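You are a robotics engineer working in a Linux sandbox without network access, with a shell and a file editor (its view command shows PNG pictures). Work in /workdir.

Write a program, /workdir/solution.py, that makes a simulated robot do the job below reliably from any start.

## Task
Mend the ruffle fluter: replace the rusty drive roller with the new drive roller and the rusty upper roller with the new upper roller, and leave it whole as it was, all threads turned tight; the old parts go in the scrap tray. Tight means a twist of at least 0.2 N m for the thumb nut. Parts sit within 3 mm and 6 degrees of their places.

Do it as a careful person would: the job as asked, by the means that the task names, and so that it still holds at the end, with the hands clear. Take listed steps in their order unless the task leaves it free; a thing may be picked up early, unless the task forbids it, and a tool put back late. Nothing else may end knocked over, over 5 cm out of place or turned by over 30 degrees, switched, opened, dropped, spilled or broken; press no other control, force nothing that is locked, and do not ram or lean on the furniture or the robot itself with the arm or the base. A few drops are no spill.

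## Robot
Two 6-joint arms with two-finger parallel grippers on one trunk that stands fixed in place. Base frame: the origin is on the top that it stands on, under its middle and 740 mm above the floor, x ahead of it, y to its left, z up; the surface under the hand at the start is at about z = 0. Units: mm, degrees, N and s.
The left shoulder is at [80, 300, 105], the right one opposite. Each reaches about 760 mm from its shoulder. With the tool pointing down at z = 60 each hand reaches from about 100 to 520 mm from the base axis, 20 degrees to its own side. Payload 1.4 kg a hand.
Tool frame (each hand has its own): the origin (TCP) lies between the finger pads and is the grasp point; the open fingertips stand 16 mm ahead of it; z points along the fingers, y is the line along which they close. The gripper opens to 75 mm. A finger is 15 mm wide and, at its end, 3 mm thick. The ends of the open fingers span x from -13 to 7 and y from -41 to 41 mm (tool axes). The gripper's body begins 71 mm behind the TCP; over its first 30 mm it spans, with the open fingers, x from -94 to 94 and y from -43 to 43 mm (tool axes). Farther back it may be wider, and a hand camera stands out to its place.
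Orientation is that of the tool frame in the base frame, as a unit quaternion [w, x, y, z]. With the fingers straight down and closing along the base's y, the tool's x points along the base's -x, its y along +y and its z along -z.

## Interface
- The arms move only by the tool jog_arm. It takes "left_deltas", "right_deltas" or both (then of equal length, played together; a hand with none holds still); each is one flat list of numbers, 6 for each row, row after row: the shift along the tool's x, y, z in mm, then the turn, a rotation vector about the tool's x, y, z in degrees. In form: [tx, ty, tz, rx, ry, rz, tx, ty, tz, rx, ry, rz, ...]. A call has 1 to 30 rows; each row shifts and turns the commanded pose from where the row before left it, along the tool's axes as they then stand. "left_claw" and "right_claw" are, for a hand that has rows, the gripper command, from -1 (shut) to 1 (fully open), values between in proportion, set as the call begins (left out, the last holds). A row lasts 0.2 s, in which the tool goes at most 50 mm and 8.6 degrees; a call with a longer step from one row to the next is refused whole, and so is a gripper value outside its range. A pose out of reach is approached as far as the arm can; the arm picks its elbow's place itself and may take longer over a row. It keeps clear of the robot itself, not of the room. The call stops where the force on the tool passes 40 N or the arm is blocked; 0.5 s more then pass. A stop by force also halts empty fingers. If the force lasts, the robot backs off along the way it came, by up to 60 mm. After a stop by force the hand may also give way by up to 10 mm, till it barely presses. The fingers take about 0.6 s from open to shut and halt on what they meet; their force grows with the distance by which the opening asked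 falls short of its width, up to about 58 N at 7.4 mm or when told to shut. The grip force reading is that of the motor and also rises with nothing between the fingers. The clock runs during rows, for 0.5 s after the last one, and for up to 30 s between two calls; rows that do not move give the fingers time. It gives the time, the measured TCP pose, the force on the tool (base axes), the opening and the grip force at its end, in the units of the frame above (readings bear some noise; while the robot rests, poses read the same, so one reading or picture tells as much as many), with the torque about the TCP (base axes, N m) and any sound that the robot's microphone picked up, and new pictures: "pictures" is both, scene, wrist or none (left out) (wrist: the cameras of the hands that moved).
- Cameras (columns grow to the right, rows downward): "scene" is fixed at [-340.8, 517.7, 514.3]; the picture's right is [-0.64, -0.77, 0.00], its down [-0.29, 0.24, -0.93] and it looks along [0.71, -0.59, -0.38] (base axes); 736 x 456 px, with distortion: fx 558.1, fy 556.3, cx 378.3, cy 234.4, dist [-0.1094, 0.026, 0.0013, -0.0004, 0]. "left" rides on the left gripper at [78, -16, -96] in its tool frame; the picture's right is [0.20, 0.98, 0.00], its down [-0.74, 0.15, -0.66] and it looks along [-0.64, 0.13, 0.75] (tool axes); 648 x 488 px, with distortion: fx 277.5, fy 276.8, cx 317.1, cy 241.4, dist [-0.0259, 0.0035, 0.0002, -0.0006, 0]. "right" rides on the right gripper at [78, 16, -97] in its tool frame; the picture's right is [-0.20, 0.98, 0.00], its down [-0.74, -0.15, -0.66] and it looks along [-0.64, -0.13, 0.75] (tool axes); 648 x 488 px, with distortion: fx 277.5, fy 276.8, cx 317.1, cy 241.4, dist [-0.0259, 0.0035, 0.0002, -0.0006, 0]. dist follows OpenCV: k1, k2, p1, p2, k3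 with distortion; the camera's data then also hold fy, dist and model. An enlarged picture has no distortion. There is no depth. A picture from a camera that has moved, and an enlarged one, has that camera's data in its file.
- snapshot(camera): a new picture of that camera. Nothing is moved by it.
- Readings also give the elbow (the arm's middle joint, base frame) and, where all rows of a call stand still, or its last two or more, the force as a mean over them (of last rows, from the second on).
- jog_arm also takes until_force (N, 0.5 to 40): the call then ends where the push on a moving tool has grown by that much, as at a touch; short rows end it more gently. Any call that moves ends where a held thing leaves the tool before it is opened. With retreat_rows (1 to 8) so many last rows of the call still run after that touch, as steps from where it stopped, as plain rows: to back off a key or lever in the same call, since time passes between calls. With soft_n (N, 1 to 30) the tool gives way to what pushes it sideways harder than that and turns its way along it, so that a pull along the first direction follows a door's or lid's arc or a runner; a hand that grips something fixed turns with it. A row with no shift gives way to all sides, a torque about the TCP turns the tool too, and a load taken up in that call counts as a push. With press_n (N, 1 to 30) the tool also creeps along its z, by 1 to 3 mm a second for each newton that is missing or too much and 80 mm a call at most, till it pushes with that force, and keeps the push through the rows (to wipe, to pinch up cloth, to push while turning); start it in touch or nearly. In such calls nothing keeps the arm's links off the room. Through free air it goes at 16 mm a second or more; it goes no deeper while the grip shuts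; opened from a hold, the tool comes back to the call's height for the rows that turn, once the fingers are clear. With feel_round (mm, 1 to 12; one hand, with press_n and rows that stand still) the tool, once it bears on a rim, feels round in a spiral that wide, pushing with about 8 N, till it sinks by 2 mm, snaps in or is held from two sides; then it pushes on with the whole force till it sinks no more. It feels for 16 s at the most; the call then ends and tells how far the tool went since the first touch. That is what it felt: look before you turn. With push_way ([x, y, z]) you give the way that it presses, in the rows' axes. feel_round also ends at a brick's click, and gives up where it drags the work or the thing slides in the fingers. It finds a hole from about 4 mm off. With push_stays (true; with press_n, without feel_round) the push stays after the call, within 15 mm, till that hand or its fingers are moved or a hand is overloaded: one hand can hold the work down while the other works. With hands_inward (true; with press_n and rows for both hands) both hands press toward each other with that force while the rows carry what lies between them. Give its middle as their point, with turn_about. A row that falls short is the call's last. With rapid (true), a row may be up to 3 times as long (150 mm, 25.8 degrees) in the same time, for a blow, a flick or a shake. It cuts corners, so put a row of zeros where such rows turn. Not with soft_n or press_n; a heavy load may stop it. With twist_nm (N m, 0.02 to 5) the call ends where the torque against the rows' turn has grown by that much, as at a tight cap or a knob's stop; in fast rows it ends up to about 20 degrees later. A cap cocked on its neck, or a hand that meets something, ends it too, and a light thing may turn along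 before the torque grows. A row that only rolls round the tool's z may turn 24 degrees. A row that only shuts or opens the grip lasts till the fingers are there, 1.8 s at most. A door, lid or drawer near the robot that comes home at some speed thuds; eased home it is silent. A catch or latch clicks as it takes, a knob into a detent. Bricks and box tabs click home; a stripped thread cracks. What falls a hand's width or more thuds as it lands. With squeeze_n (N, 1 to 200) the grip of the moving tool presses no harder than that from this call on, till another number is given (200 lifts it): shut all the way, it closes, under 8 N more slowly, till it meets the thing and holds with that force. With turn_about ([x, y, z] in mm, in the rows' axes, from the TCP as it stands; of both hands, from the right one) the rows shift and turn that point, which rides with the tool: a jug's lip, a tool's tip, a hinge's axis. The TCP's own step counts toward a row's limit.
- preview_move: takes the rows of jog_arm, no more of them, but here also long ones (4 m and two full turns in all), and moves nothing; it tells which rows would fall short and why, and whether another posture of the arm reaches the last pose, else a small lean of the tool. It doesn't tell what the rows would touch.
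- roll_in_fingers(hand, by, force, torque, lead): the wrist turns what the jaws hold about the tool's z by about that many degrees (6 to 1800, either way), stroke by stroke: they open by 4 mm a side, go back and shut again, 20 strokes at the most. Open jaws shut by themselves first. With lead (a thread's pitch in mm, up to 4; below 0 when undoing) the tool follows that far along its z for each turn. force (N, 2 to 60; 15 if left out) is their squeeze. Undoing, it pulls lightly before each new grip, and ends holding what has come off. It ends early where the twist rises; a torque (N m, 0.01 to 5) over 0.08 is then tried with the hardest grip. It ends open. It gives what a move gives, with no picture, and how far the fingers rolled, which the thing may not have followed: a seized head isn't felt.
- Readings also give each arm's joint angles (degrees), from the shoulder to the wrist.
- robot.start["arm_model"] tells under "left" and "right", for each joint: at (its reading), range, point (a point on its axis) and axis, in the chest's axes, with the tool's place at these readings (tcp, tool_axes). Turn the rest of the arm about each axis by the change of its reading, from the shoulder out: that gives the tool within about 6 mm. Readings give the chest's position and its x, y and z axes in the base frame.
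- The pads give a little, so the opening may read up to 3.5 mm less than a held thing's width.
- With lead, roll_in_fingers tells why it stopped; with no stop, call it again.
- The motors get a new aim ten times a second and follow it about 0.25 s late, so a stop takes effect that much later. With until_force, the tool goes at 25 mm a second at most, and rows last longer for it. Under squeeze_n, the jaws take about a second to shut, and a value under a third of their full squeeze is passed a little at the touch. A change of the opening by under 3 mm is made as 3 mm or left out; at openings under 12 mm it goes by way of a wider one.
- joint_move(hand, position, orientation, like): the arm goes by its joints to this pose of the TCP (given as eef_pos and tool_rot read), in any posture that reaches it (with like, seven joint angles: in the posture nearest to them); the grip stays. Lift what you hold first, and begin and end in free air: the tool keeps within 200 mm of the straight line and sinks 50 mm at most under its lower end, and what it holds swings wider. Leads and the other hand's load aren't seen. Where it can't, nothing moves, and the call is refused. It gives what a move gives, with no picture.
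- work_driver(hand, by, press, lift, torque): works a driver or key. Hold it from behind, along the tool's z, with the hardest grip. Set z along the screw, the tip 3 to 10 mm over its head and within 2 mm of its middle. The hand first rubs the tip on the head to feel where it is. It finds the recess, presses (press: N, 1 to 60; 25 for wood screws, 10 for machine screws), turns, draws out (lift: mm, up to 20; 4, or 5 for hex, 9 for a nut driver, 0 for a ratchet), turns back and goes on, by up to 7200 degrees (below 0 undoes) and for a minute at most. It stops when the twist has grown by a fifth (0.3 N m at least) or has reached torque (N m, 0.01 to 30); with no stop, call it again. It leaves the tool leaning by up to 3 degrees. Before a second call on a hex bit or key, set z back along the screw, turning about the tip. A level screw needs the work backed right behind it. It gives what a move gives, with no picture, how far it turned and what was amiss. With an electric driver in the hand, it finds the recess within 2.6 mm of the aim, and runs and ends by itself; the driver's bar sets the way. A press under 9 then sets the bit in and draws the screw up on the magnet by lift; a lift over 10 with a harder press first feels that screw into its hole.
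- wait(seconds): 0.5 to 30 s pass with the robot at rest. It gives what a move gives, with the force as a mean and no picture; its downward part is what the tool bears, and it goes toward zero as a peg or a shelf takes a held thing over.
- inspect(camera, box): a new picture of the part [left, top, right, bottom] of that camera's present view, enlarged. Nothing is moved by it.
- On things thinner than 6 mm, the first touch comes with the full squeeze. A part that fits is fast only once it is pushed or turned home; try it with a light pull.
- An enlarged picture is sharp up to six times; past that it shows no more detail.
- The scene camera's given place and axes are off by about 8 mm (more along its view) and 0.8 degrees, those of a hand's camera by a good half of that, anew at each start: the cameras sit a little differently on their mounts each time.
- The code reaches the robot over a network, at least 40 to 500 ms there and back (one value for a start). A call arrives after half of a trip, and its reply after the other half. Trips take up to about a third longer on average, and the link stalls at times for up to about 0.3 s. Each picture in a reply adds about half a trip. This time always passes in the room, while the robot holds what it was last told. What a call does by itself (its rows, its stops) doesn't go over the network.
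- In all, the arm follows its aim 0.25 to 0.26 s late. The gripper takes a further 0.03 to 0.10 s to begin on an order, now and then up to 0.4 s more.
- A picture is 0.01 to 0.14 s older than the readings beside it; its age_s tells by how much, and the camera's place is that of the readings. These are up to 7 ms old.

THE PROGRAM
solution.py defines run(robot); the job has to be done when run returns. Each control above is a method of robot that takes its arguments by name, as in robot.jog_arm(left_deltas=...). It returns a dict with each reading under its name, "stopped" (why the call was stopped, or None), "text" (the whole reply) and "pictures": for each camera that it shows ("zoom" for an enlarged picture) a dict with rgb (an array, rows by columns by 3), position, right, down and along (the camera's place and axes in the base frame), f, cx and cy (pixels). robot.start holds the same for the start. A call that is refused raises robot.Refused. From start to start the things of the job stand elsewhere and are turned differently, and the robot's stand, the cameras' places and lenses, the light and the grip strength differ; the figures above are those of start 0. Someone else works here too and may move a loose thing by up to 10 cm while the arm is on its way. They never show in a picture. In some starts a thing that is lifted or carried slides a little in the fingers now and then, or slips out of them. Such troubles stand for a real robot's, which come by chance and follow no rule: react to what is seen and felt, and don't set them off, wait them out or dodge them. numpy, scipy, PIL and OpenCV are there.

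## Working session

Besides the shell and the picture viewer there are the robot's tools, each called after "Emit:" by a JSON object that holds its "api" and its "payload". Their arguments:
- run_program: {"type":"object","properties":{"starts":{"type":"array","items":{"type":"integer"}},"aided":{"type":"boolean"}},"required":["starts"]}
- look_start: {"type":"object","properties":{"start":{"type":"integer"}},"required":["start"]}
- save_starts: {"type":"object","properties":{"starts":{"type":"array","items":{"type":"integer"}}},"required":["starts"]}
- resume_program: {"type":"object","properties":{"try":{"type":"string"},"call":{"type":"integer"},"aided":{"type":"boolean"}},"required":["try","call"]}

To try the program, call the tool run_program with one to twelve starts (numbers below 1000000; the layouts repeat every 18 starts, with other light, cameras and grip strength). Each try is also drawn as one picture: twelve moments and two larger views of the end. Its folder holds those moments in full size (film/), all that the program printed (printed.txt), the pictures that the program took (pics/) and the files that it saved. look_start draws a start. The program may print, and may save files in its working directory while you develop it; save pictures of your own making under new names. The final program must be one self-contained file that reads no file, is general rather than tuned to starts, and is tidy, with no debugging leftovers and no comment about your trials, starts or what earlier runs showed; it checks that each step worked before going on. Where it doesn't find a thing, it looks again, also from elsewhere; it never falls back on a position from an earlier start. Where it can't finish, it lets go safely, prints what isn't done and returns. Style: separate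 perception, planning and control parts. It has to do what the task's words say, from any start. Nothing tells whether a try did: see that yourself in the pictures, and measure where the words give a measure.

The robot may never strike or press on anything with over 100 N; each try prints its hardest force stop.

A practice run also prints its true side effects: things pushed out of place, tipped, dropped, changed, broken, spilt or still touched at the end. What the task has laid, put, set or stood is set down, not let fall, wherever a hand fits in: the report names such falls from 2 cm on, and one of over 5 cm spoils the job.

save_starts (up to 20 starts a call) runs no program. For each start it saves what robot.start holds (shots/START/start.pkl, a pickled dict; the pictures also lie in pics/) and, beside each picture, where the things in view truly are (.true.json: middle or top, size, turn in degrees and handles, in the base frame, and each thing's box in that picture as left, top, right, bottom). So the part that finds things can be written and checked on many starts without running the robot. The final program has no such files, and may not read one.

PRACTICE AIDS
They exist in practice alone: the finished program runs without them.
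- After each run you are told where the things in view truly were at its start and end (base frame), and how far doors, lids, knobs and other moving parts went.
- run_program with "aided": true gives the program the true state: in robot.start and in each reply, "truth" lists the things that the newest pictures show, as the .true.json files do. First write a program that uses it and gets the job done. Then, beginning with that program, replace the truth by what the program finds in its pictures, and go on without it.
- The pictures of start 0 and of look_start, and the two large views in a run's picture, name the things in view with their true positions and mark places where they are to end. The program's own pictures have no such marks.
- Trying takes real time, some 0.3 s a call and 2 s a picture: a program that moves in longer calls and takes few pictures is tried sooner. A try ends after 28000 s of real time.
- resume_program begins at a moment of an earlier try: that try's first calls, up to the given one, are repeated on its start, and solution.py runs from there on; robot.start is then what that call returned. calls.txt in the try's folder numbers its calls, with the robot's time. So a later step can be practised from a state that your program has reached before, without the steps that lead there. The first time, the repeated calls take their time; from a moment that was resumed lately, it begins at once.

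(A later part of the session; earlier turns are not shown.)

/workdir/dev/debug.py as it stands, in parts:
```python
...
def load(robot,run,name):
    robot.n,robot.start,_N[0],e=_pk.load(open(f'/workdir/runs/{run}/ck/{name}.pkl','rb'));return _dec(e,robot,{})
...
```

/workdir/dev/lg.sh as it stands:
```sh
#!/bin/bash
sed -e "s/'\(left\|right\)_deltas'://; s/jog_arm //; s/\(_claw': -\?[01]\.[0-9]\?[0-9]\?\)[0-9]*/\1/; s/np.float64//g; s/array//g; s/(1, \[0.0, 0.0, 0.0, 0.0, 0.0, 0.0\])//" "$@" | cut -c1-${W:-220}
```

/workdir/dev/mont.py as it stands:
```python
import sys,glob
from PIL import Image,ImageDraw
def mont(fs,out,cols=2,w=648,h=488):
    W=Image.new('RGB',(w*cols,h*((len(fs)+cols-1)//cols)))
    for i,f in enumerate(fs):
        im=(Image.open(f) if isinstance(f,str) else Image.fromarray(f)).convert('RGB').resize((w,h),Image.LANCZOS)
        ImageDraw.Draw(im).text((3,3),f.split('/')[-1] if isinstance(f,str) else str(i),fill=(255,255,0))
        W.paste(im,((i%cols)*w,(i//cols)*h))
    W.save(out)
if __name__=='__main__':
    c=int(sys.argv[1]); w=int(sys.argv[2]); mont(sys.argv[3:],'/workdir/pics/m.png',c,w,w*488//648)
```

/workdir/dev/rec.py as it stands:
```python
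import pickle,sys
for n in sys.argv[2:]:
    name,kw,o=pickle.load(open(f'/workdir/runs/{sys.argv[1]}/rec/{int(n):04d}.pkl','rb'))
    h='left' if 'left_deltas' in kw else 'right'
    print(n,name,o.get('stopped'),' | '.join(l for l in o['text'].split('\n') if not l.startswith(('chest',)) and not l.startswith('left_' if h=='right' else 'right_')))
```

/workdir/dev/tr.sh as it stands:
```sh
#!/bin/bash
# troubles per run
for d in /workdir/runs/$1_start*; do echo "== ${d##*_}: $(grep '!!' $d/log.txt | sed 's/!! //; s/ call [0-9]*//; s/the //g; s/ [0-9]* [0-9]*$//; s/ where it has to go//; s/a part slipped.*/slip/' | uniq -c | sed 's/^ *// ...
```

Emit:
{"api": "run_program", "payload": {"starts": [88,89,90,91,92,93,94,95,96,97,98,99], "aided": true}}

```text
start 88: the program ran to its end; ended at 1423 s after 952 calls; force stops 0; side effects: none; picture: runs/032_start88/film.png
truly, at the start (base frame, mm): new drive roller middle [243.0, 156.0, 35.0], turned -145.0 degrees; new upper roller middle [302.0, 210.0, 35.0], turned -145.0 degrees; fluter yoke middle [260.0, -100.0, 101.0], turned -90.0 degrees; thumb nut middle [239.0, -26.0, 112.0], turned -90.0 degrees; thumb nut middle [281.0, -174.0, 112.0], turned -90.0 degrees; rusty drive roller middle [260.0, -110.0, 52.0], turned 179.0 degrees; rusty upper roller middle [260.0, -100.0, 80.0], turned -177.0 degrees; scrap tray top [260.0, -390.0, 4.0], turned -90.0 degrees; roller cradle middle [269.0, 187.0, 19.0], turned -55.0 degrees; scrap tray middle [260.0, -390.0, 15.0], turned -90.0 degrees; fabric remnant middle [295.0, 510.0, 15.0], turned -88.0 degrees; fabric remnant middle [575.0, 510.0, 15.0], turned -91.0 degrees; leaflet middle [538.0, 2.0, 133.0], turned -87.0 degrees; fabric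 remnant middle [295.0, -710.0, 15.0], turned -93.0 degrees
truly, at the end (base frame, mm): new drive roller middle [260.0, -109.0, 52.0], turned 180.0 degrees; new upper roller middle [260.0, -99.0, 80.0], turned 180.0 degrees; fluter yoke middle [261.0, -101.0, 101.0], turned -90.0 degrees; thumb nut middle [239.0, -26.0, 113.0], turned 103.0 degrees; thumb nut middle [281.0, -174.0, 112.0], turned 10.0 degrees; rusty drive roller middle [230.0, -387.0, 22.0], turned 178.0 degrees; rusty upper roller middle [293.0, -395.0, 18.0], turned 164.0 degrees; scrap tray top [260.0, -390.0, 4.0], turned -90.0 degrees; scrap tray middle [260.0, -390.0, 15.0], turned -90.0 degrees; fabric remnant middle [295.0, 510.0, 15.0], turned -88.0 degrees; roller cradle middle [269.0, 187.0, 19.0], turned -55.0 degrees; fabric remnant middle [295.0, -710.0, 15.0], turned -93.0 degrees; fabric remnant middle [575.0, 510.0, 15.0], turned -91.0 degrees
The fluter is mended and the rusty rollers are in the scrap tray.

start 89: the program ran to its end; ended at 1101 s after 631 calls; force stops 0; side effects: none; picture: runs/032_start89/film.png
truly, at the start (base frame, mm): new drive roller middle [310.0, 225.0, 35.0], turned -169.0 degrees; new upper roller middle [386.0, 250.0, 35.0], turned -169.0 degrees; fluter yoke middle [310.0, 0.0, 101.0], turned -90.0 degrees; thumb nut middle [289.0, 74.0, 112.0], turned -90.0 degrees; thumb nut middle [331.0, -74.0, 112.0], turned -90.0 degrees; rusty drive roller middle [310.0, -10.0, 52.0], turned 179.0 degrees; rusty upper roller middle [310.0, 0.0, 80.0], turned -177.0 degrees; scrap tray top [310.0, -290.0, 4.0], turned -90.0 degrees; roller cradle middle [346.0, 242.0, 19.0], turned -79.0 degrees; scrap tray middle [310.0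, -290.0, 15.0], turned -90.0 degrees; leaflet middle [586.0, 23.0, 133.0], turned -85.0 degrees; fabric remnant middle [345.0, 610.0, 15.0], turned -88.0 degrees; fabric remnant middle [345.0, -610.0, 15.0], turned -93.0 degrees; fabric remnant middle [625.0, 610.0, 15.0], turned -91.0 degrees; fabric remnant middle [625.0, -610.0, 15.0], turned -87.0 degrees
truly, at the end (base frame, mm): new drive roller middle [310.0, -10.0, 52.0], turned 180.0 degrees; new upper roller middle [310.0, 1.0, 80.0], turned -180.0 degrees; fluter yoke middle [311.0, 1.0, 101.0], turned -90.0 degrees; thumb nut middle [289.0, 74.0, 112.0], turned -121.0 degrees; thumb nut middle [331.0, -74.0, 112.0], turned -117.0 degrees; rusty drive roller middle [275.0, -280.0, 22.0], turned -24.0 degrees; rusty upper roller middle [341.0, -299.0, 18.0], turned -15.0 degrees; scrap tray top [311.0, -290.0, 4.0], turned -90.0 degrees; scrap tray middle [311.0, -290.0, 15.0], turned -90.0 degrees; roller cradle middle [345.0, 242.0, 19.0], turned -79.0 degrees; fabric remnant middle [345.0, 610.0, 15.0], turned -88.0 degrees; fabric remnant middle [345.0, -610.0, 15.0], turned -93.0 degrees; notions box middle [80.0, 672.0, 60.0], turned 0.0 degrees; notions box middle [80.0, -672.0, 60.0], turned -180.0 degrees; fabric remnant middle [625.0, -610.0, 15.0], turned -87.0 degrees; fabric remnant middle [625.0, 610.0, 15.0], turned -91.0 degrees
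The fluter is mended and the rusty rollers are in the scrap tray.

start 90: the program ran to its end; ended at 1231 s after 662 calls; force stops 0; side effects: none; picture: runs/032_start90/film.png
truly, at the start (base frame, mm): new drive roller middle [200.0, 175.0, 35.0], turned 168.0 degrees; new upper roller middle [280.0, 168.0, 35.0], turned 168.0 degrees; fluter yoke middle [310.0, -100.0, 101.0], turned -90.0 degrees; thumb nut middle [289.0, -26.0, 112.0], turned -90.0 degrees; thumb nut middle [331.0, -174.0, 112.0], turned -90.0 degrees; rusty drive roller middle [310.0, -110.0, 52.0], turned 179.0 degrees; rusty upper roller middle [310.0, -100.0, 80.0], turned -177.0 degrees; scrap tray top [310.0, -390.0, 4.0], turned -90.0 degrees; scrap tray middle [310.0, -390.0, 15.0], turned -90.0 degrees; roller cradle middle [240.0, 177.0, 19.0], turned -102.0 degrees; fabric remnant middle [345.0, 510.0, 15.0], turned -88.0 degrees; leaflet middle [579.0, -70.0, 133.0], turned -83.0 degrees; fabric remnant middle [625.0, 510.0, 15.0], turned -91.0 degrees; notions box middle [80.0, 572.0, 60.0], turned 0.0 degrees; fabric remnant middle [345.0, -710.0, 15.0], turned -93.0 degrees
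truly, at the end (base frame, mm): new drive roller middle [310.0, -109.0, 52.0], turned -180.0 degrees; new upper roller middle [310.0, -100.0, 80.0], turned -180.0 degrees; fluter yoke middle [309.0, -100.0, 101.0], turned -90.0 degrees; thumb nut middle [289.0, -26.0, 112.0], turned -165.0 degrees; thumb nut middle [331.0, -174.0, 112.0], turned -121.0 degrees; rusty drive roller middle [284.0, -385.0, 22.0], turned -175.0 degrees; rusty upper roller middle [344.0, -399.0, 18.0], turned 165.0 degrees; scrap tray top [310.0, -390.0, 4.0], turned -90.0 degrees; scrap tray middle [310.0, -390.0, 15.0], turned -90.0 degrees; fabric remnant middle [345.0, 510.0, 15.0], turned -88.0 degrees; notions box middle [80.0, 572.0, 60.0], turned 0.0 degrees; roller cradle middle [240.0, 177.0, 19.0], turned -102.0 degrees; fabric remnant middle [345.0, -710.0, 15.0], turned -93.0 degrees; fabric remnant middle [625.0, 510.0, 15.0], turned -91.0 degrees; notions box middle [80.0, -772.0, 60.0], turned -180.0 degrees
The fluter is mended and the rusty rollers are in the scrap tray.

start 91: the program ran to its end; ended at 1375 s after 743 calls; force stops 0; side effects: none; picture: runs/032_start91/film.png
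truly, at the start (base frame, mm): new drive roller middle [252.0, 243.0, 35.0], turned 174.0 degrees; new upper roller middle [332.0, 245.0, 35.0], turned 174.0 degrees; fluter yoke middle [310.0, -50.0, 101.0], turned -90.0 degrees; thumb nut middle [289.0, 24.0, 112.0], turned -90.0 degrees; rusty drive roller middle [310.0, -60.0, 52.0], turned 179.0 degrees; rusty upper roller middle [310.0, -50.0, 80.0], turned -177.0 degrees; scrap tray top [310.0, -340.0, 4.0], turned -90.0 degrees; scrap tray middle [310.0, -340.0, 15.0], turned -90.0 degrees; roller cradle middle [292.0, 249.0, 19.0], turned -96.0 degrees; fabric remnant middle [345.0, 560.0, 15.0], turned -88.0 degrees; leaflet middle [611.0, -85.0, 133.0], turned -101.0 degrees; fabric remnant middle [625.0, 560.0, 15.0], turned -91.0 degrees; fabric remnant middle [345.0, -660.0, 15.0], turned -93.0 degrees; fabric remnant middle [625.0, -660.0, 15.0], turned -87.0 degrees
truly, at the end (base frame, mm): new drive roller middle [310.0, -59.0, 52.0], turned -180.0 degrees; new upper roller middle [310.0, -51.0, 80.0], turned -180.0 degrees; fluter yoke middle [310.0, -49.0, 101.0], turned -91.0 degrees; thumb nut middle [331.0, -124.0, 112.0], turned 138.0 degrees; rusty drive roller middle [276.0, -334.0, 22.0], turned -34.0 degrees; rusty upper roller middle [339.0, -350.0, 18.0], turned -15.0 degrees; scrap tray top [310.0, -340.0, 4.0], turned -90.0 degrees; scrap tray middle [310.0, -340.0, 15.0], turned -90.0 degrees; roller cradle middle [291.0, 249.0, 19.0], turned -96.0 degrees; fabric remnant middle [345.0, 560.0, 15.0], turned -88.0 degrees; notions box middle [80.0, 622.0, 60.0], turned 0.0 degrees; fabric remnant middle [345.0, -660.0, 15.0], turned -93.0 degrees; notions box middle [80.0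, -722.0, 60.0], turned -180.0 degrees; fabric remnant middle [625.0, 560.0, 15.0], turned -91.0 degrees
The fluter is mended and the rusty rollers are in the scrap tray.

start 92: the program ran to its end; ended at 1370 s after 809 calls; force stops 0; side effects: none; picture: runs/032_start92/film.png
truly, at the start (base frame, mm): new drive roller middle [268.0, 170.0, 35.0], turned -175.0 degrees; new upper roller middle [346.0, 187.0, 35.0], turned -175.0 degrees; fluter yoke middle [310.0, -100.0, 101.0], turned -90.0 degrees; thumb nut middle [289.0, -26.0, 112.0], turned -90.0 degrees; thumb nut middle [331.0, -174.0, 112.0], turned -90.0 degrees; rusty drive roller middle [310.0, -110.0, 52.0], turned 179.0 degrees; rusty upper roller middle [310.0, -100.0, 80.0], turned -177.0 degrees; scrap tray top [310.0, -390.0, 4.0], turned -90.0 degrees; scrap tray middle [310.0, -390.0, 15.0], turned -90.0 degrees; roller cradle middle [306.0, 184.0, 19.0], turned -85.0 degrees; leaflet middle [593.0, -181.0, 133.0], turned -97.0 degrees; fabric remnant middle [345.0, 510.0, 15.0], turned -88.0 degrees; fabric remnant middle [625.0, 510.0, 15.0], turned -91.0 degrees; fabric remnant middle [345.0, -710.0, 15.0], turned -93.0 degrees
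truly, at the end (base frame, mm): new drive roller middle [310.0, -111.0, 52.0], turned -180.0 degrees; new upper roller middle [310.0, -99.0, 80.0], turned -180.0 degrees; fluter yoke middle [310.0, -100.0, 101.0], turned -91.0 degrees; thumb nut middle [289.0, -26.0, 112.0], turned 177.0 degrees; thumb nut middle [331.0, -174.0, 112.0], turned -91.0 degrees; rusty drive roller middle [272.0, -381.0, 22.0], turned -21.0 degrees; rusty upper roller middle [340.0, -398.0, 18.0], turned 165.0 degrees; scrap tray top [310.0, -390.0, 4.0], turned -90.0 degrees; scrap tray middle [310.0, -390.0, 15.0], turned -90.0 degrees; roller cradle middle [304.0, 184.0, 19.0], turned -85.0 degrees; fabric remnant middle [345.0, -710.0, 15.0], turned -93.0 degrees; leaflet middle [593.0, -181.0, 133.0], turned -97.0 degrees; notions box middle [80.0, -772.0, 60.0], turned -180.0 degrees
The fluter is mended and the rusty rollers are in the scrap tray.

start 93: the program crashed; ended at 816 s after 386 calls; force stops 0; side effects: none; picture: runs/032_start93/film.png
truly, at the start (base frame, mm): new drive roller middle [210.0, 189.0, 35.0], turned 174.0 degrees; new upper roller middle [290.0, 191.0, 35.0], turned 174.0 degrees; fluter yoke middle [310.0, -50.0, 101.0], turned -90.0 degrees; thumb nut middle [289.0, 24.0, 112.0], turned -90.0 degrees; rusty drive roller middle [310.0, -60.0, 52.0], turned 179.0 degrees; rusty upper roller middle [310.0, -50.0, 80.0], turned -177.0 degrees; scrap tray top [310.0, -340.0, 4.0], turned -90.0 degrees; scrap tray middle [310.0, -340.0, 15.0], turned -90.0 degrees; roller cradle middle [250.0, 195.0, 19.0], turned -96.0 degrees; leaflet middle [507.0, 78.0, 133.0], turned -89.0 degrees; fabric remnant middle [345.0,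 560.0, 15.0], turned -88.0 degrees; fabric remnant middle [625.0, 560.0, 15.0], turned -91.0 degrees; fabric remnant middle [345.0, -660.0, 15.0], turned -93.0 degrees; fabric remnant middle [625.0, -660.0, 15.0], turned -87.0 degrees
truly, at the end (base frame, mm): new drive roller middle [310.0, -60.0, 52.0], turned 180.0 degrees; new upper roller middle [310.0, -49.0, 80.0], turned 180.0 degrees; fluter yoke middle [94.0, -27.0, 12.0], turned -96.0 degrees; thumb nut middle [122.0, 126.0, 17.0], turned -121.0 degrees; thumb nut middle [203.0, -171.0, 17.0], turned -28.0 degrees; rusty drive roller middle [286.0, -337.0, 22.0], turned 172.0 degrees; rusty upper roller middle [342.0, -349.0, 18.0], turned 165.0 degrees; scrap tray top [310.0, -340.0, 4.0], turned -90.0 degrees; fabric remnant middle [345.0, 560.0, 15.0], turned -88.0 degrees; roller cradle middle [249.0, 195.0, 19.0], turned -96.0 degrees; notions box middle [80.0, 622.0, 60.0], turned 0.0 degrees; scrap tray middle [310.0, -340.0, 15.0], turned -90.0 degrees; leaflet middle [507.0, 78.0, 133.0], turned -89.0 degrees; fabric remnant middle [625.0, 560.0, 15.0], turned -91.0 degrees
Traceback (most recent call last):
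  File "solution.py", line 2169, in run
    def run(robot): run_dev(robot,RESUME,UNTIL)
                    ~~~~~~~^^^^^^^^^^^^^^^^^^^^
  File "solution.py", line 2167, in run_dev
    _run(robot)
    ~~~~^^^^^^^
  File "solution.py", line 2035, in run
    job.insist(step)
    ~~~~~~~~~~^^^^^^
  File "solution.py", line 2134, in g
    try: o=f(self,*a,**k)
           ~^^^^^^^^^^^^^
  File "solution.py", line 1634, in insist
    return step()
  File "solution.py", line 2159, in go
    step()
    ~~~~^^
  File "solution.py", line 2134, in g
    try: o=f(self,*a,**k)
           ~^^^^^^^^^^^^^
  File "solution.py", line 2004, in fit
    self.locate(part)
    ~~~~~~~~~~~^^^^^^
  File "solution.py", line 2134, in g
    try: o=f(self,*a,**k)
           ~^^^^^^^^^^^^^
  File "solution.py", line 1730, in locate
    self.search(thing, thing.clue)
    ~~~~~~~~~~~^^^^^^^^^^^^^^^^^^^
  File "solution.py", line 2134, in g
    try: o=f(self,*a,**k)
           ~^^^^^^^^^^^^^
  File "solution.py", line 1717, in search
    for better in islice(self.planner.lookouts(glimpse), 1):
                  ~~~~~~^^^^^^^^^^^^^^^^^^^^^^^^^^^^^^^^^^^
  File "solution.py", line 1363, in lookouts
    tool = self._lookout(arm, point, aside)
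  File "solution.py", line 1375, in _lookout
    tool = arm.leaned(hand_down(tool[:3, 3] + (point - target) * (1, 1, 0), arm.bearing(point) + aside, 8))
  File "solution.py", line 1467, in leaned
    best = least_squares(misses, self.chain.rest, bounds=(low + 4, high - 3.5), ftol=1e-4)
ValueError: Initial guess is outside of provided bounds

start 94: the program ran to its end; ended at 1127 s after 655 calls; force stops 0; side effects: none; picture: runs/032_start94/film.png
truly, at the start (base frame, mm): new drive roller middle [353.0, 344.0, 35.0], turned 171.0 degrees; new upper roller middle [434.0, 341.0, 35.0], turned 171.0 degrees; fluter yoke middle [310.0, 50.0, 101.0], turned -90.0 degrees; thumb nut middle [289.0, 124.0, 112.0], turned -90.0 degrees; thumb nut middle [331.0, -24.0, 112.0], turned -90.0 degrees; rusty drive roller middle [310.0, 40.0, 52.0], turned 179.0 degrees; rusty upper roller middle [310.0, 50.0, 80.0], turned -177.0 degrees; scrap tray top [310.0, -240.0, 4.0], turned -90.0 degrees; roller cradle middle [393.0, 348.0, 19.0], turned -99.0 degrees; scrap tray middle [310.0, -240.0, 15.0], turned -90.0 degrees; fabric remnant middle [345.0, -560.0, 15.0], turned -93.0 degrees; leaflet middle [616.0, -63.0, 133.0], turned -83.0 degrees; fabric remnant middle [625.0, -560.0, 15.0], turned -87.0 degrees; fabric remnant middle [345.0, 660.0, 15.0], turned -88.0 degrees; fabric remnant middle [625.0, 660.0, 15.0], turned -91.0 degrees
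truly, at the end (base frame, mm): new drive roller middle [310.0, 41.0, 52.0], turned 180.0 degrees; new upper roller middle [310.0, 51.0, 80.0], turned -180.0 degrees; fluter yoke middle [311.0, 50.0, 101.0], turned -90.0 degrees; thumb nut middle [289.0, 124.0, 112.0], turned -125.0 degrees; thumb nut middle [331.0, -24.0, 112.0], turned 162.0 degrees; rusty drive roller middle [275.0, -234.0, 22.0], turned -26.0 degrees; rusty upper roller middle [343.0, -249.0, 18.0], turned 165.0 degrees; scrap tray top [310.0, -240.0, 4.0], turned -90.0 degrees; roller cradle middle [393.0, 348.0, 19.0], turned -99.0 degrees; scrap tray middle [310.0, -240.0, 15.0], turned -90.0 degrees; fabric remnant middle [345.0, -560.0, 15.0], turned -93.0 degrees; fabric remnant middle [345.0, 660.0, 15.0], turned -88.0 degrees; notions box middle [80.0, -622.0, 60.0], turned -180.0 degrees; notions box middle [80.0, 722.0, 60.0], turned 0.0 degrees; fabric remnant middle [625.0, -560.0, 15.0], turned -87.0 degrees
The fluter is mended and the rusty rollers are in the scrap tray.

start 95: the program ran to its end; ended at 1182 s after 667 calls; force stops 0; side effects: none; picture: runs/032_start95/film.png
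truly, at the start (base frame, mm): new drive roller middle [223.0, 221.0, 35.0], turned -145.0 degrees; new upper roller middle [284.0, 274.0, 35.0], turned -145.0 degrees; fluter yoke middle [260.0, -50.0, 101.0], turned -90.0 degrees; thumb nut middle [239.0, 24.0, 112.0], turned -90.0 degrees; thumb nut middle [281.0, -124.0, 112.0], turned -90.0 degrees; rusty drive roller middle [260.0, -60.0, 52.0], turned 179.0 degrees; rusty upper roller middle [260.0, -50.0, 80.0], turned -177.0 degrees; scrap tray top [260.0, -340.0, 4.0], turned -90.0 degrees; roller cradle middle [250.0, 251.0, 19.0], turned -55.0 degrees; scrap tray middle [260.0, -340.0, 15.0], turned -90.0 degrees; fabric remnant middle [295.0, 560.0, 15.0], turned -88.0 degrees; leaflet middle [573.0, -31.0, 133.0], turned -104.0 degrees; fabric remnant middle [575.0, 560.0, 15.0], turned -91.0 degrees; fabric remnant middle [295.0, -660.0, 15.0], turned -93.0 degrees; fabric remnant middle [575.0, -660.0, 15.0], turned -87.0 degrees
truly, at the end (base frame, mm): new drive roller middle [260.0, -59.0, 52.0], turned -180.0 degrees; new upper roller middle [260.0, -49.0, 80.0], turned -180.0 degrees; fluter yoke middle [261.0, -50.0, 101.0], turned -90.0 degrees; thumb nut middle [239.0, 24.0, 112.0], turned -69.0 degrees; thumb nut middle [281.0, -124.0, 112.0], turned -125.0 degrees; rusty drive roller middle [228.0, -335.0, 22.0], turned -34.0 degrees; rusty upper roller middle [288.0, -354.0, 18.0], turned -16.0 degrees; scrap tray top [260.0, -340.0, 4.0], turned -90.0 degrees; scrap tray middle [260.0, -340.0, 15.0], turned -90.0 degrees; roller cradle middle [250.0, 251.0, 19.0], turned -56.0 degrees; fabric remnant middle [295.0, 560.0, 15.0], turned -88.0 degrees; fabric remnant middle [295.0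, -660.0, 15.0], turned -93.0 degrees; notions box middle [30.0, 622.0, 60.0], turned 0.0 degrees; fabric remnant middle [575.0, 560.0, 15.0], turned -91.0 degrees; fabric remnant middle [575.0, -660.0, 15.0], turned -87.0 degrees
The fluter is mended and the rusty rollers are in the scrap tray.

start 96: the program ran to its end; ended at 1077 s after 623 calls; force stops 0; side effects: none; picture: runs/032_start96/film.png
truly, at the start (base frame, mm): new drive roller middle [290.0, 249.0, 35.0], turned -167.0 degrees; new upper roller middle [366.0, 277.0, 35.0], turned -167.0 degrees; fluter yoke middle [310.0, 0.0, 101.0], turned -90.0 degrees; thumb nut middle [289.0, 74.0, 112.0], turned -90.0 degrees; thumb nut middle [331.0, -74.0, 112.0], turned -90.0 degrees; rusty drive roller middle [310.0, -10.0, 52.0], turned 179.0 degrees; rusty upper roller middle [310.0, 0.0, 80.0], turned -177.0 degrees; scrap tray top [310.0, -290.0, 4.0], turned -90.0 degrees; roller cradle middle [326.0, 268.0, 19.0], turned -77.0 degrees; scrap tray middle [310.0, -290.0, 15.0], turned -90.0 degrees; leaflet middle [559.0, 47.0, 133.0], turned -95.0 degrees; fabric remnant middle [345.0, 610.0, 15.0], turned -88.0 degrees; fabric remnant middle [345.0, -610.0, 15.0], turned -93.0 degrees; fabric remnant middle [625.0, 610.0, 15.0], turned -91.0 degrees; fabric remnant middle [625.0, -610.0, 15.0], turned -87.0 degrees
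truly, at the end (base frame, mm): new drive roller middle [310.0, -9.0, 52.0], turned 180.0 degrees; new upper roller middle [310.0, 0.0, 80.0], turned 180.0 degrees; fluter yoke middle [309.0, 1.0, 101.0], turned -90.0 degrees; thumb nut middle [289.0, 74.0, 112.0], turned -120.0 degrees; thumb nut middle [331.0, -74.0, 112.0], turned -124.0 degrees; rusty drive roller middle [282.0, -285.0, 22.0], turned 177.0 degrees; rusty upper roller middle [343.0, -300.0, 18.0], turned 164.0 degrees; scrap tray top [310.0, -290.0, 4.0], turned -90.0 degrees; scrap tray middle [310.0, -290.0, 15.0], turned -90.0 degrees; roller cradle middle [325.0, 268.0, 19.0], turned -77.0 degrees; fabric remnant middle [345.0, 610.0, 15.0], turned -88.0 degrees; fabric remnant middle [345.0, -610.0, 15.0], turned -93.0 degrees; notions box middle [80.0, 672.0, 60.0], turned 0.0 degrees; notions box middle [80.0, -672.0, 60.0], turned -180.0 degrees; fabric remnant middle [625.0, 610.0, 15.0], turned -91.0 degrees; fabric remnant middle [625.0, -610.0, 15.0], turned -87.0 degrees
The fluter is mended and the rusty rollers are in the scrap tray.

start 97: the program ran to its end; ended at 1333 s after 714 calls; force stops 0; side effects: none; picture: runs/032_start97/film.png
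truly, at the start (base frame, mm): new drive roller middle [225.0, 270.0, 35.0], turned -145.0 degrees; new upper roller middle [285.0, 324.0, 35.0], turned -145.0 degrees; fluter yoke middle [260.0, 0.0, 101.0], turned -90.0 degrees; thumb nut middle [239.0, 74.0, 112.0], turned -90.0 degrees; thumb nut middle [281.0, -74.0, 112.0], turned -90.0 degrees; rusty drive roller middle [260.0, -10.0, 52.0], turned 179.0 degrees; rusty upper roller middle [260.0, 0.0, 80.0], turned -177.0 degrees; scrap tray top [260.0, -290.0, 4.0], turned -90.0 degrees; roller cradle middle [252.0, 300.0, 19.0], turned -55.0 degrees; scrap tray middle [260.0, -290.0, 15.0], turned -90.0 degrees; leaflet middle [539.0, 108.0, 133.0], turned -91.0 degrees; fabric remnant middle [295.0, 610.0, 15.0], turned -88.0 degrees; fabric remnant middle [295.0, -610.0, 15.0], turned -93.0 degrees; fabric remnant middle [575.0, -610.0, 15.0], turned -87.0 degrees; fabric remnant middle [575.0, 610.0, 15.0], turned -91.0 degrees
truly, at the end (base frame, mm): new drive roller middle [260.0, -9.0, 52.0], turned 180.0 degrees; new upper roller middle [260.0, 1.0, 80.0], turned 180.0 degrees; fluter yoke middle [261.0, 0.0, 101.0], turned -90.0 degrees; thumb nut middle [239.0, 74.0, 112.0], turned -3.0 degrees; thumb nut middle [281.0, -74.0, 112.0], turned -118.0 degrees; rusty drive roller middle [235.0, -288.0, 22.0], turned 174.0 degrees; rusty upper roller middle [290.0, -301.0, 18.0], turned -15.0 degrees; scrap tray top [260.0, -290.0, 4.0], turned -90.0 degrees; roller cradle middle [250.0, 300.0, 19.0], turned -56.0 degrees; scrap tray middle [260.0, -290.0, 15.0], turned -90.0 degrees; fabric remnant middle [295.0, -610.0, 15.0], turned -93.0 degrees; fabric remnant middle [295.0, 610.0, 15.0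], turned -88.0 degrees; notions box middle [30.0, -672.0, 60.0], turned -180.0 degrees; notions box middle [30.0, 672.0, 60.0], turned 0.0 degrees; fabric remnant middle [575.0, -610.0, 15.0], turned -87.0 degrees; leaflet middle [539.0, 108.0, 133.0], turned -91.0 degrees
The fluter is mended and the rusty rollers are in the scrap tray.

start 98: the program ran to its end; ended at 1340 s after 694 calls; force stops 0; side effects: none; picture: runs/032_start98/film.png
truly, at the start (base frame, mm): new drive roller middle [246.0, 302.0, 35.0], turned 168.0 degrees; new upper roller middle [327.0, 294.0, 35.0], turned 168.0 degrees; fluter yoke middle [310.0, 0.0, 101.0], turned -90.0 degrees; thumb nut middle [289.0, 74.0, 112.0], turned -90.0 degrees; thumb nut middle [331.0, -74.0, 112.0], turned -90.0 degrees; rusty drive roller middle [310.0, -10.0, 52.0], turned 179.0 degrees; rusty upper roller middle [310.0, 0.0, 80.0], turned -177.0 degrees; scrap tray top [310.0, -290.0, 4.0], turned -90.0 degrees; scrap tray middle [310.0, -290.0, 15.0], turned -90.0 degrees; roller cradle middle [287.0, 303.0, 19.0], turned -102.0 degrees; leaflet middle [591.0, -121.0, 133.0], turned -103.0 degrees; fabric remnant middle [345.0, 610.0, 15.0], turned -88.0 degrees; fabric remnant middle [345.0, -610.0, 15.0], turned -93.0 degrees; fabric remnant middle [625.0, 610.0, 15.0], turned -91.0 degrees; fabric remnant middle [625.0, -610.0, 15.0], turned -87.0 degrees
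truly, at the end (base frame, mm): new drive roller middle [310.0, -9.0, 52.0], turned -180.0 degrees; new upper roller middle [310.0, 0.0, 80.0], turned 0.0 degrees; fluter yoke middle [311.0, 1.0, 101.0], turned -90.0 degrees; thumb nut middle [289.0, 74.0, 112.0], turned -46.0 degrees; thumb nut middle [331.0, -74.0, 112.0], turned 170.0 degrees; rusty drive roller middle [273.0, -282.0, 22.0], turned -24.0 degrees; rusty upper roller middle [342.0, -301.0, 18.0], turned 165.0 degrees; scrap tray top [310.0, -290.0, 4.0], turned -90.0 degrees; roller cradle middle [286.0, 303.0, 19.0], turned -103.0 degrees; scrap tray middle [310.0, -290.0, 15.0], turned -90.0 degrees; fabric remnant middle [345.0, -610.0, 15.0], turned -93.0 degrees; fabric remnant middle [345.0, 610.0, 15.0], turned -88.0 degrees; notions box middle [80.0, 672.0, 60.0], turned 0.0 degrees; notions box middle [80.0, -672.0, 60.0], turned -180.0 degrees; leaflet middle [591.0, -121.0, 133.0], turned -103.0 degrees
The fluter is mended and the rusty rollers are in the scrap tray.

start 99: the program ran to its end; ended at 1257 s after 747 calls; force stops 2, the hardest at 40 N; side effects: none; picture: runs/032_start99/film.png
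truly, at the start (base frame, mm): new drive roller middle [205.0, 201.0, 35.0], turned -156.0 degrees; new upper roller middle [274.0, 242.0, 35.0], turned -156.0 degrees; fluter yoke middle [310.0, 0.0, 101.0], turned -90.0 degrees; thumb nut middle [289.0, 74.0, 112.0], turned -90.0 degrees; thumb nut middle [331.0, -74.0, 112.0], turned -90.0 degrees; rusty drive roller middle [310.0, -10.0, 52.0], turned 179.0 degrees; rusty upper roller middle [310.0, 0.0, 80.0], turned -177.0 degrees; scrap tray top [310.0, -290.0, 4.0], turned -90.0 degrees; scrap tray middle [310.0, -290.0, 15.0], turned -90.0 degrees; roller cradle middle [237.0, 226.0, 19.0], turned -66.0 degrees; leaflet middle [567.0, 99.0, 133.0], turned -79.0 degrees; fabric remnant middle [345.0, 610.0, 15.0], turned -88.0 degrees; fabric remnant middle [345.0, -610.0, 15.0], turned -93.0 degrees; fabric remnant middle [625.0, 610.0, 15.0], turned -91.0 degrees; fabric remnant middle [625.0, -610.0, 15.0], turned -87.0 degrees
truly, at the end (base frame, mm): new drive roller middle [310.0, -11.0, 52.0], turned 180.0 degrees; new upper roller middle [310.0, 0.0, 80.0], turned -180.0 degrees; fluter yoke middle [309.0, -1.0, 101.0], turned -90.0 degrees; thumb nut middle [289.0, 74.0, 112.0], turned -121.0 degrees; thumb nut middle [331.0, -74.0, 112.0], turned -121.0 degrees; rusty drive roller middle [273.0, -284.0, 22.0], turned -24.0 degrees; rusty upper roller middle [338.0, -302.0, 18.0], turned -16.0 degrees; scrap tray top [311.0, -290.0, 4.0], turned -90.0 degrees; scrap tray middle [311.0, -290.0, 15.0], turned -90.0 degrees; roller cradle middle [236.0, 225.0, 19.0], turned -66.0 degrees; fabric remnant middle [345.0, 610.0, 15.0], turned -88.0 degrees; fabric remnant middle [345.0, -610.0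, 15.0], turned -93.0 degrees; notions box middle [80.0, -672.0, 60.0], turned -180.0 degrees; leaflet middle [567.0, 99.0, 133.0], turned -79.0 degrees; fabric remnant middle [625.0, 610.0, 15.0], turned -91.0 degrees; fabric remnant middle [625.0, -610.0, 15.0], turned -87.0 degrees
The fluter is mended and the rusty rollers are in the scrap tray.
```

```bash
cd /workdir; dev/tr.sh 032; f=runs/032_start93/log.txt; L=$(grep -n '!!' $f | head -1 | cut -d: -f1); sed -n "$((L-12)),\$p" $f | W=150 dev/lg.sh | head -60
```

```text
== start88: 3 check_seat right thumb nut does not sit in its place;
== start89: 
== start90: 
== start91: hover slip;
== start92: 
== start93: expect yoke is not where it was;
== start94: reach_for left hand does not get to new upper roller;
== start95: 
== start96: 
== start97: hover slip;pulls_off slip;
== start98: 
== start99: 
  = spot new upper roller True [0.6, 0.2, 80.3, 0.1, -0.0, -0.0]  err[0.6, -0.8, 0.3] tilt90 
CHECKPOINT 9 call 372
>> fit yoke
>>> pick yoke ([0.0, 0.0, 89.0, 0.0, 0.0, 0.0])
>>>> reach_for yoke ([0.0, 0.0, 89.0, 0.0, 0.0, 0.0])
  = transfer (right,[0.0, -0.5, 24.5, -124.7, 124.7, 5.4],36,[0.0, 0.0, 89.0, 0.0, 0.0, 0.0],True)
>>>>>> withdraw left
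  #373 t789.9 { (23, [405.5, 285.3, -117.1, -18.2, 12.6, -89.7])} -> p[273.7, 398.2, 175.0] F[-3.1, -0.7, -1.3] M[-0.03, -0.04, -0.12] op45.4 g0.0  
  #374 t791.2 {'right_claw': -0.04,  } -> p[287.8, -414.0, 186.6] F[-1.2, 0.9, -0.8] M[0.04, -0.02, 0.01] op35.5 g0.0  
  #375 t798.2 { (30, [-222.5, 413.6, 128.0, -16.0, -8.1, -89.6])} -> p[183.6, -11.9, 69.7] F[-0.8, 1.1, 2.4] M[-0.08, -0.03, -0.05] op35.5 g0.0  
  fit151 score 0.00 n220 f392 d[0. 0. 0. 0. 0. 0.] sd[5.4 5.5 1.4 0.5 0.3 3. ] 1.8s
  = spot yoke False [-120.0, 18.2, 0.1, 0.0, -0.0, 0.0]  err[96.0, -4.8, 0.1] tilt0 
!! expect the yoke is not where it was call 376
>> free_hand
  #377 t800.9 { (1, [1.7, -2.3, -4.5, 0.9, 0.1, -0.1])} -> p[184.2, -12.6, 69.4] F[0.6, 0.2, -0.2] M[0.0, 0.01, -0.05] op35.5 g0.1  
  #378 t802.5 {'right_claw': 0.01,  } -> p[183.8, -12.5, 69.4] F[0.0, -0.3, -0.6] M[-0.02, 0.06, -0.03] op38.6 g0.1  
  #379 t804.4 { (4, [-9.1, -3.2, -64.5, 0.2, -0.4, -0.0])} -> p[184.0, -15.0, 127.2] F[-0.3, -1.9, -3.0] M[0.07, 0.01, -0.03] op38.6 g0.0  
>> fit yoke
>>>> search yoke [-120.0, 18.2, 0.1, 0.0, -0.0, 0.0]
>>>>> look_for yoke right [-118.2, -20.0, 190.0, -95.8, 144.3, 6.7] 0.2
  #380 t805.7 {'right_claw': 1.0,  } -> p[183.9, -14.8, 128.2] F[-1.0, 0.0, -1.8] M[0.04, 0.01, -0.01] op74.6 g0.1  
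  #381 t808.3 { (8, [27.4, -13.1, -65.1, 2.9, -3.6, 23.1])} -> p[187.5, -50.8, 193.2] F[2.2, 3.8, 2.0] M[0.0, 0.06, 0.04] op74.6 g0.0  
  fit152 score 0.71 n695 f278 d[ 4.   0.4 -0.9 -0.1 -0.4 -0.4] sd[0.2 0.1 0.3 0.1 0.1 0.1] 1.4s
  fit153 score 0.00 n273 f514 d[0. 0. 0. 0. 0. 0.] sd[12.1 12.1  0.5  0.2  0.2  8. ] 1.0s
  fit154 score 0.00 n273 f514 d[0. 0. 0. 0. 0. 0.] sd[12.1 12.1  0.5  0.2  0.2  8. ] 1.4s
  fit155 score 0.21 n177 f483 d[59.5 -0.1  0.1  0.   0.   1.7] sd[ 0.8 12.1  0.4  0.2  0.2  0.9] 1.7s
  fit156 score 0.64 n209 f515 d[ -1.6 -48.9  -0.   -0.    0.   -0.2] sd[0.2 0.5 0.5 0.2 0.2 0.1] 1.2s
  fit157 score 0.51 n208 f515 d[-1.9  5.9  2.2  6.   1.2  1.9] sd[0.3 1.1 1.4 0.7 0.6 0.2] 1.0s
  fit158 score 0.61 n211 f515 d[0.  5.4 0.1 1.4 1.2 1.6] sd[0.3 0.9 1.1 0.7 0.5 0.2] 1.4s
  fit159 score 0.50 n196 f515 d[-1.2 -3.8 -1.4 -8.   3.4 -0.1] sd[0.3 1.2 1.6 0.8 0.8 0.1] 0.7s
  fit160 score 0.35 n168 f515 d[ -0.6 -20.    4.1  -3.8   0.5   0. ] sd[0.5 1.5 1.8 1.9 1.  0.3] 2.2s
  fit161 score 0.62 n204 f515 d[-2.1  1.1 -5.3  3.3  1.6 -1.3] sd[0.6 0.7 2.5 1.1 0.6 0.2] 2.6s
  fit162 score 0.61 n211 f515 d[-0.3  0.8 -1.4  0.4 -0.  -0.1] sd[0.4 1.1 1.7 0.8 0.5 0.2] 2.1s
  fit163 score 0.62 n204 f515 d[-0.3  4.7 -6.5 -0.2 -2.9 -0.1] sd[0.3 0.6 1.5 0.6 0.5 0.1] 1.5s
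  fit164 score 0.61 n205 f515 d[-0.7  1.1 -2.7  1.  -0.  -0.3] sd[0.6 0.8 2.5 1.1 0.6 0.3] 0.8s
  = sight yoke [-218.4, 26.0, 12.0] [-120.0, 18.2, 0.1, 0.0, -0.0, 0.0]  err[96.0, -4.8, 0.1] tilt0 
```

```bash
cd /workdir; f=runs/032_start93/log.txt; tail -n 4 $f | W=200 dev/lg.sh; python3 dev/rec.py 032_start93 375 | cut -c1-330; cat > dev/t42.py <<'E'
from lib import *
import sys
run,n=sys.argv[1],sys.argv[2]
_,st,_,e=pickle.load(open(f'/workdir/runs/{run}/ck/{n}.pkl','rb'))
def walk(e,path=''):
    if e[0]=='@obj':
        d=dict(e[3])
        if e[2]=='Belief': print(d['state'][1].round(1)); 
        if e[2]=='Chain': print(d['rest'][1],d['low'][1],d['high'][1])
        for k,v in e[3]: walk(v)
    elif e[0]=='@seq': [walk(x) for x in e[2]]
walk(e)
E
cd dev; python3 t42.py 032_start93 9; cd ..; python3 dev/mont.py 3 500 runs/032_start93/fits/15[26].jpg runs/032_start93/fits/164.jpg
```

```text
  fit162 score 0.61 n211 f515 d[-0.3  0.8 -1.4  0.4 -0.  -0.1] sd[0.4 1.1 1.7 0.8 0.5 0.2] 2.1s
  fit163 score 0.62 n204 f515 d[-0.3  4.7 -6.5 -0.2 -2.9 -0.1] sd[0.3 0.6 1.5 0.6 0.5 0.1] 1.5s
  fit164 score 0.61 n205 f515 d[-0.7  1.1 -2.7  1.  -0.  -0.3] sd[0.6 0.8 2.5 1.1 0.6 0.3] 0.8s
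  = sight yoke [-218.4, 26.0, 12.0] [-120.0, 18.2, 0.1, 0.0, -0.0, 0.0]  err[96.0, -4.8, 0.1] tilt0 
375 jog_arm None time_s: 798.2 | right_eef_pos: [183.6, -11.9, 69.7] | right_tool_rot: [-0.072, 0.712, -0.698, -0.037] | right_contact_force: [-0.8, 1.1, 2.4] | right_ft_torque: [-0.08, -0.03, -0.05] | right_opening: 35.5 | right_gripper_force: 0.0 | right_joint angles: [69.5, 10.5, 0.0, 105.0, 55.3, 89.5, -21.7] | right_elbow: 
[ 0.47 24.54 77.37 77.96 89.21  0.42] [ -88.  -88.   25.  -88.    2. -118.] [120. 118. 155.  88. 178. 118.]
[  1.2   1.3  -1.7   3.    3.4   2.1  -0.2   0.    0.    0.   -0.   -0.1  -0.9 -12.9  -3.2  -0.    0.5  -0.8  -1. ]
[ 0.57 25.93 73.83 81.08 89.15  0.59] [-120.  -88.   25.  -88.    2. -118.] [ 88. 118. 155.  88. 178. 118.]
[ 0.2  0.4  0.5  4.1 -0.6  1.4 -0.1 -0.  -0.  -0.  -0.   0.  21.7 17.5  1.7 -0.3  0.3  0.5  0.4]
```

View /workdir/pics/m.png

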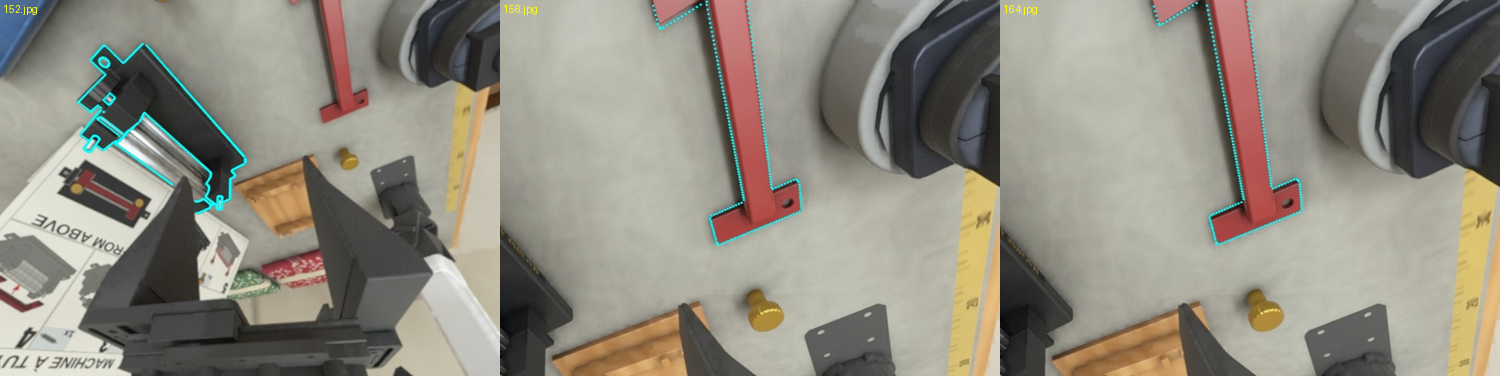

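```bash
cd /workdir; f=runs/032_start88/log.txt; L=$(grep -n 'CHECKPOINT 10' $f | cut -d: -f1); L2=$(grep -n 'CHECKPOINT 11' $f | cut -d: -f1); sed -n "$L,${L2}p" $f | grep -v '^  fit\|claw\|regrip' | tail -32 | W=175 dev/lg.sh
```

```text
  #452 t794.9 { (1, [-0.1, -0.0, 0.0, 0.3, -0.0, 2.0])} -> p[236.9, -25.3, 136.5] F[-2.2, 0.5, 0.3] M[0.34, -0.12, 0.2] op24.7 g53.6  
  #453 t796.0 wait {'seconds': 0.5} -> p[264.4, -406.4, 173.0] F[-0.1, -0.1, -0.1] M[0.0, -0.01, 0.0] op34.6 g0.0  
  #454 t796.8 { (1, [-0.1, -0.1, 0.0, 0.3, -0.0, 2.0])} -> p[237.0, -25.3, 136.4] F[-3.1, 1.9, 0.5] M[0.42, -0.15, 0.25] op24.7 g54.2  
  #455 t797.9 wait {'seconds': 0.5} -> p[264.4, -406.4, 173.0] F[0.6, 0.2, 0.2] M[0.01, 0.0, -0.01] op34.6 g0.0  
  #456 t798.7 { (1, [-0.1, -0.1, 0.0, 0.3, -0.0, 2.0])} -> p[236.7, -25.4, 136.4] F[-3.5, 1.2, 0.2] M[0.38, -0.11, 0.27] op24.7 g53.5  
  #457 t799.8 wait {'seconds': 0.5} -> p[264.4, -406.4, 173.0] F[0.7, 0.5, 0.2] M[-0.01, 0.04, 0.02] op34.6 g0.0  
  #458 t800.6 { (1, [-0.1, -0.1, 0.0, 0.3, -0.0, 2.0])} -> p[236.6, -25.4, 136.4] F[-3.2, 1.2, -0.9] M[0.22, -0.16, 0.33] op24.7 g53.8  
  #459 t801.7 wait {'seconds': 0.5} -> p[264.4, -406.4, 173.0] F[0.4, 0.0, -0.2] M[0.0, 0.0, 0.03] op34.6 g0.0  
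  #460 t802.5 { (1, [-0.1, -0.1, 0.0, 0.3, -0.0, 2.0])} -> p[236.7, -25.4, 136.3] F[-6.2, 5.7, -0.7] M[0.07, -0.17, 0.37] op24.7 g54.4  
  #461 t803.6 wait {'seconds': 0.5} -> p[264.4, -406.4, 173.0] F[-0.4, -0.1, -0.1] M[-0.01, -0.01, -0.02] op34.6 g0.1  
  #462 t804.4 { (1, [-0.1, -0.1, 0.0, 0.3, -0.0, 2.0])} -> p[236.5, -25.6, 136.5] F[-0.5, -2.3, 0.5] M[0.33, -0.09, 0.33] op24.7 g53.9  
  #463 t805.5 wait {'seconds': 0.5} -> p[264.4, -406.4, 173.0] F[0.3, 0.1, -0.2] M[-0.02, -0.01, -0.03] op34.6 g0.0  
  #464 t806.3 { (1, [-0.1, -0.1, 0.0, 0.3, -0.0, 2.0])} -> p[236.9, -25.3, 136.5] F[-1.5, -3.5, 0.5] M[0.39, -0.14, 0.41] op24.7 g53.6  
  #465 t807.4 wait {'seconds': 0.5} -> p[264.4, -406.4, 173.0] F[0.6, 0.3, 0.0] M[-0.01, 0.03, -0.03] op34.6 g0.2  
  #466 t808.2 { (1, [-0.1, -0.1, 0.0, 0.3, -0.0, 2.0])} -> p[236.4, -25.6, 136.4] F[-2.0, -1.1, 1.0] M[0.33, -0.13, 0.38] op24.7 g54.2  
  #467 t809.3 wait {'seconds': 0.5} -> p[264.4, -406.4, 173.0] F[0.2, -0.2, -0.7] M[-0.01, -0.01, 0.02] op34.6 g0.0  
  #468 t810.1 { (1, [-0.1, -0.1, 0.0, 0.3, -0.0, 2.0])} -> p[236.3, -25.7, 136.3] F[-2.8, 0.2, -0.7] M[0.24, -0.12, 0.5] op24.7 g54.3  
  #469 t811.2 wait {'seconds': 0.5} -> p[264.4, -406.4, 173.0] F[-0.4, 0.1, 0.4] M[-0.01, 0.03, 0.01] op34.6 g0.1  
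  #470 t812.0 { (1, [-0.1, -0.1, 0.0, 0.3, -0.0, 2.0])} -> p[236.8, -25.5, 136.4] F[-0.4, -0.9, 0.8] M[0.22, -0.06, 0.45] op24.7 g53.7  
  #471 t813.1 wait {'seconds': 0.5} -> p[264.3, -406.4, 173.0] F[0.7, -0.1, 0.5] M[0.02, 0.0, 0.01] op34.6 g0.0  
  #472 t813.9 { (1, [-0.1, -0.1, 0.0, 0.3, -0.0, 2.0])} -> p[236.9, -25.7, 136.4] F[-3.5, 0.7, -0.8] M[0.25, -0.08, 0.45] op24.7 g54.2  
  #473 t815.0 wait {'seconds': 0.5} -> p[264.3, -406.4, 173.0] F[0.5, 1.2, -1.0] M[0.0, 0.02, -0.01] op34.6 g0.1  
  #474 t815.8 { (1, [-0.1, -0.1, 0.0, 0.3, -0.0, 2.0])} -> p[237.2, -25.8, 136.2] F[-3.5, 2.2, 0.5] M[0.32, -0.09, 0.47] op24.7 g53.7  
  #475 t816.9 wait {'seconds': 0.5} -> p[264.3, -406.4, 173.0] F[-0.5, 0.7, -0.4] M[-0.01, 0.0, -0.07] op34.6 g0.0  
  #476 t817.7 { (1, [-0.1, -0.1, 0.0, 0.3, -0.0, 2.0])} -> p[237.8, -25.7, 136.6] F[-1.4, -2.8, 0.5] M[0.32, -0.12, 0.46] op24.7 g54.1  
  #477 t818.8 wait {'seconds': 0.5} -> p[264.3, -406.4, 173.0] F[0.0, 0.1, -0.2] M[0.02, 0.02, 0.03] op34.6 g0.1  
>>>> let_go left left thumb nut [-21.0, 74.0, 95.3, -0.0, -0.0, -0.2]
  #478 t819.6 { (1, [2.9, -3.0, 0.6, 0.5, 0.4, -3.0])} -> p[236.4, -26.2, 136.5] F[1.1, -0.3, 0.7] M[0.2, -0.05, -0.06] op24.7 g54.0  
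  #480 t821.9 { (3, [-5.8, -2.3, -42.8, 0.1, -0.0, 0.0])} -> p[236.1, -24.7, 182.3] F[-2.4, 3.7, -3.0] M[-0.1, -0.09, 0.03] op43.7 g0.0  
>>> check_seat left left thumb nut
  = spot left thumb nut True [-21.0, 74.0, 95.7, -0.1, -0.1, -0.2]  err[-0.0, 0.0, -0.3] tilt0 
CHECKPOINT 11 call 482
```

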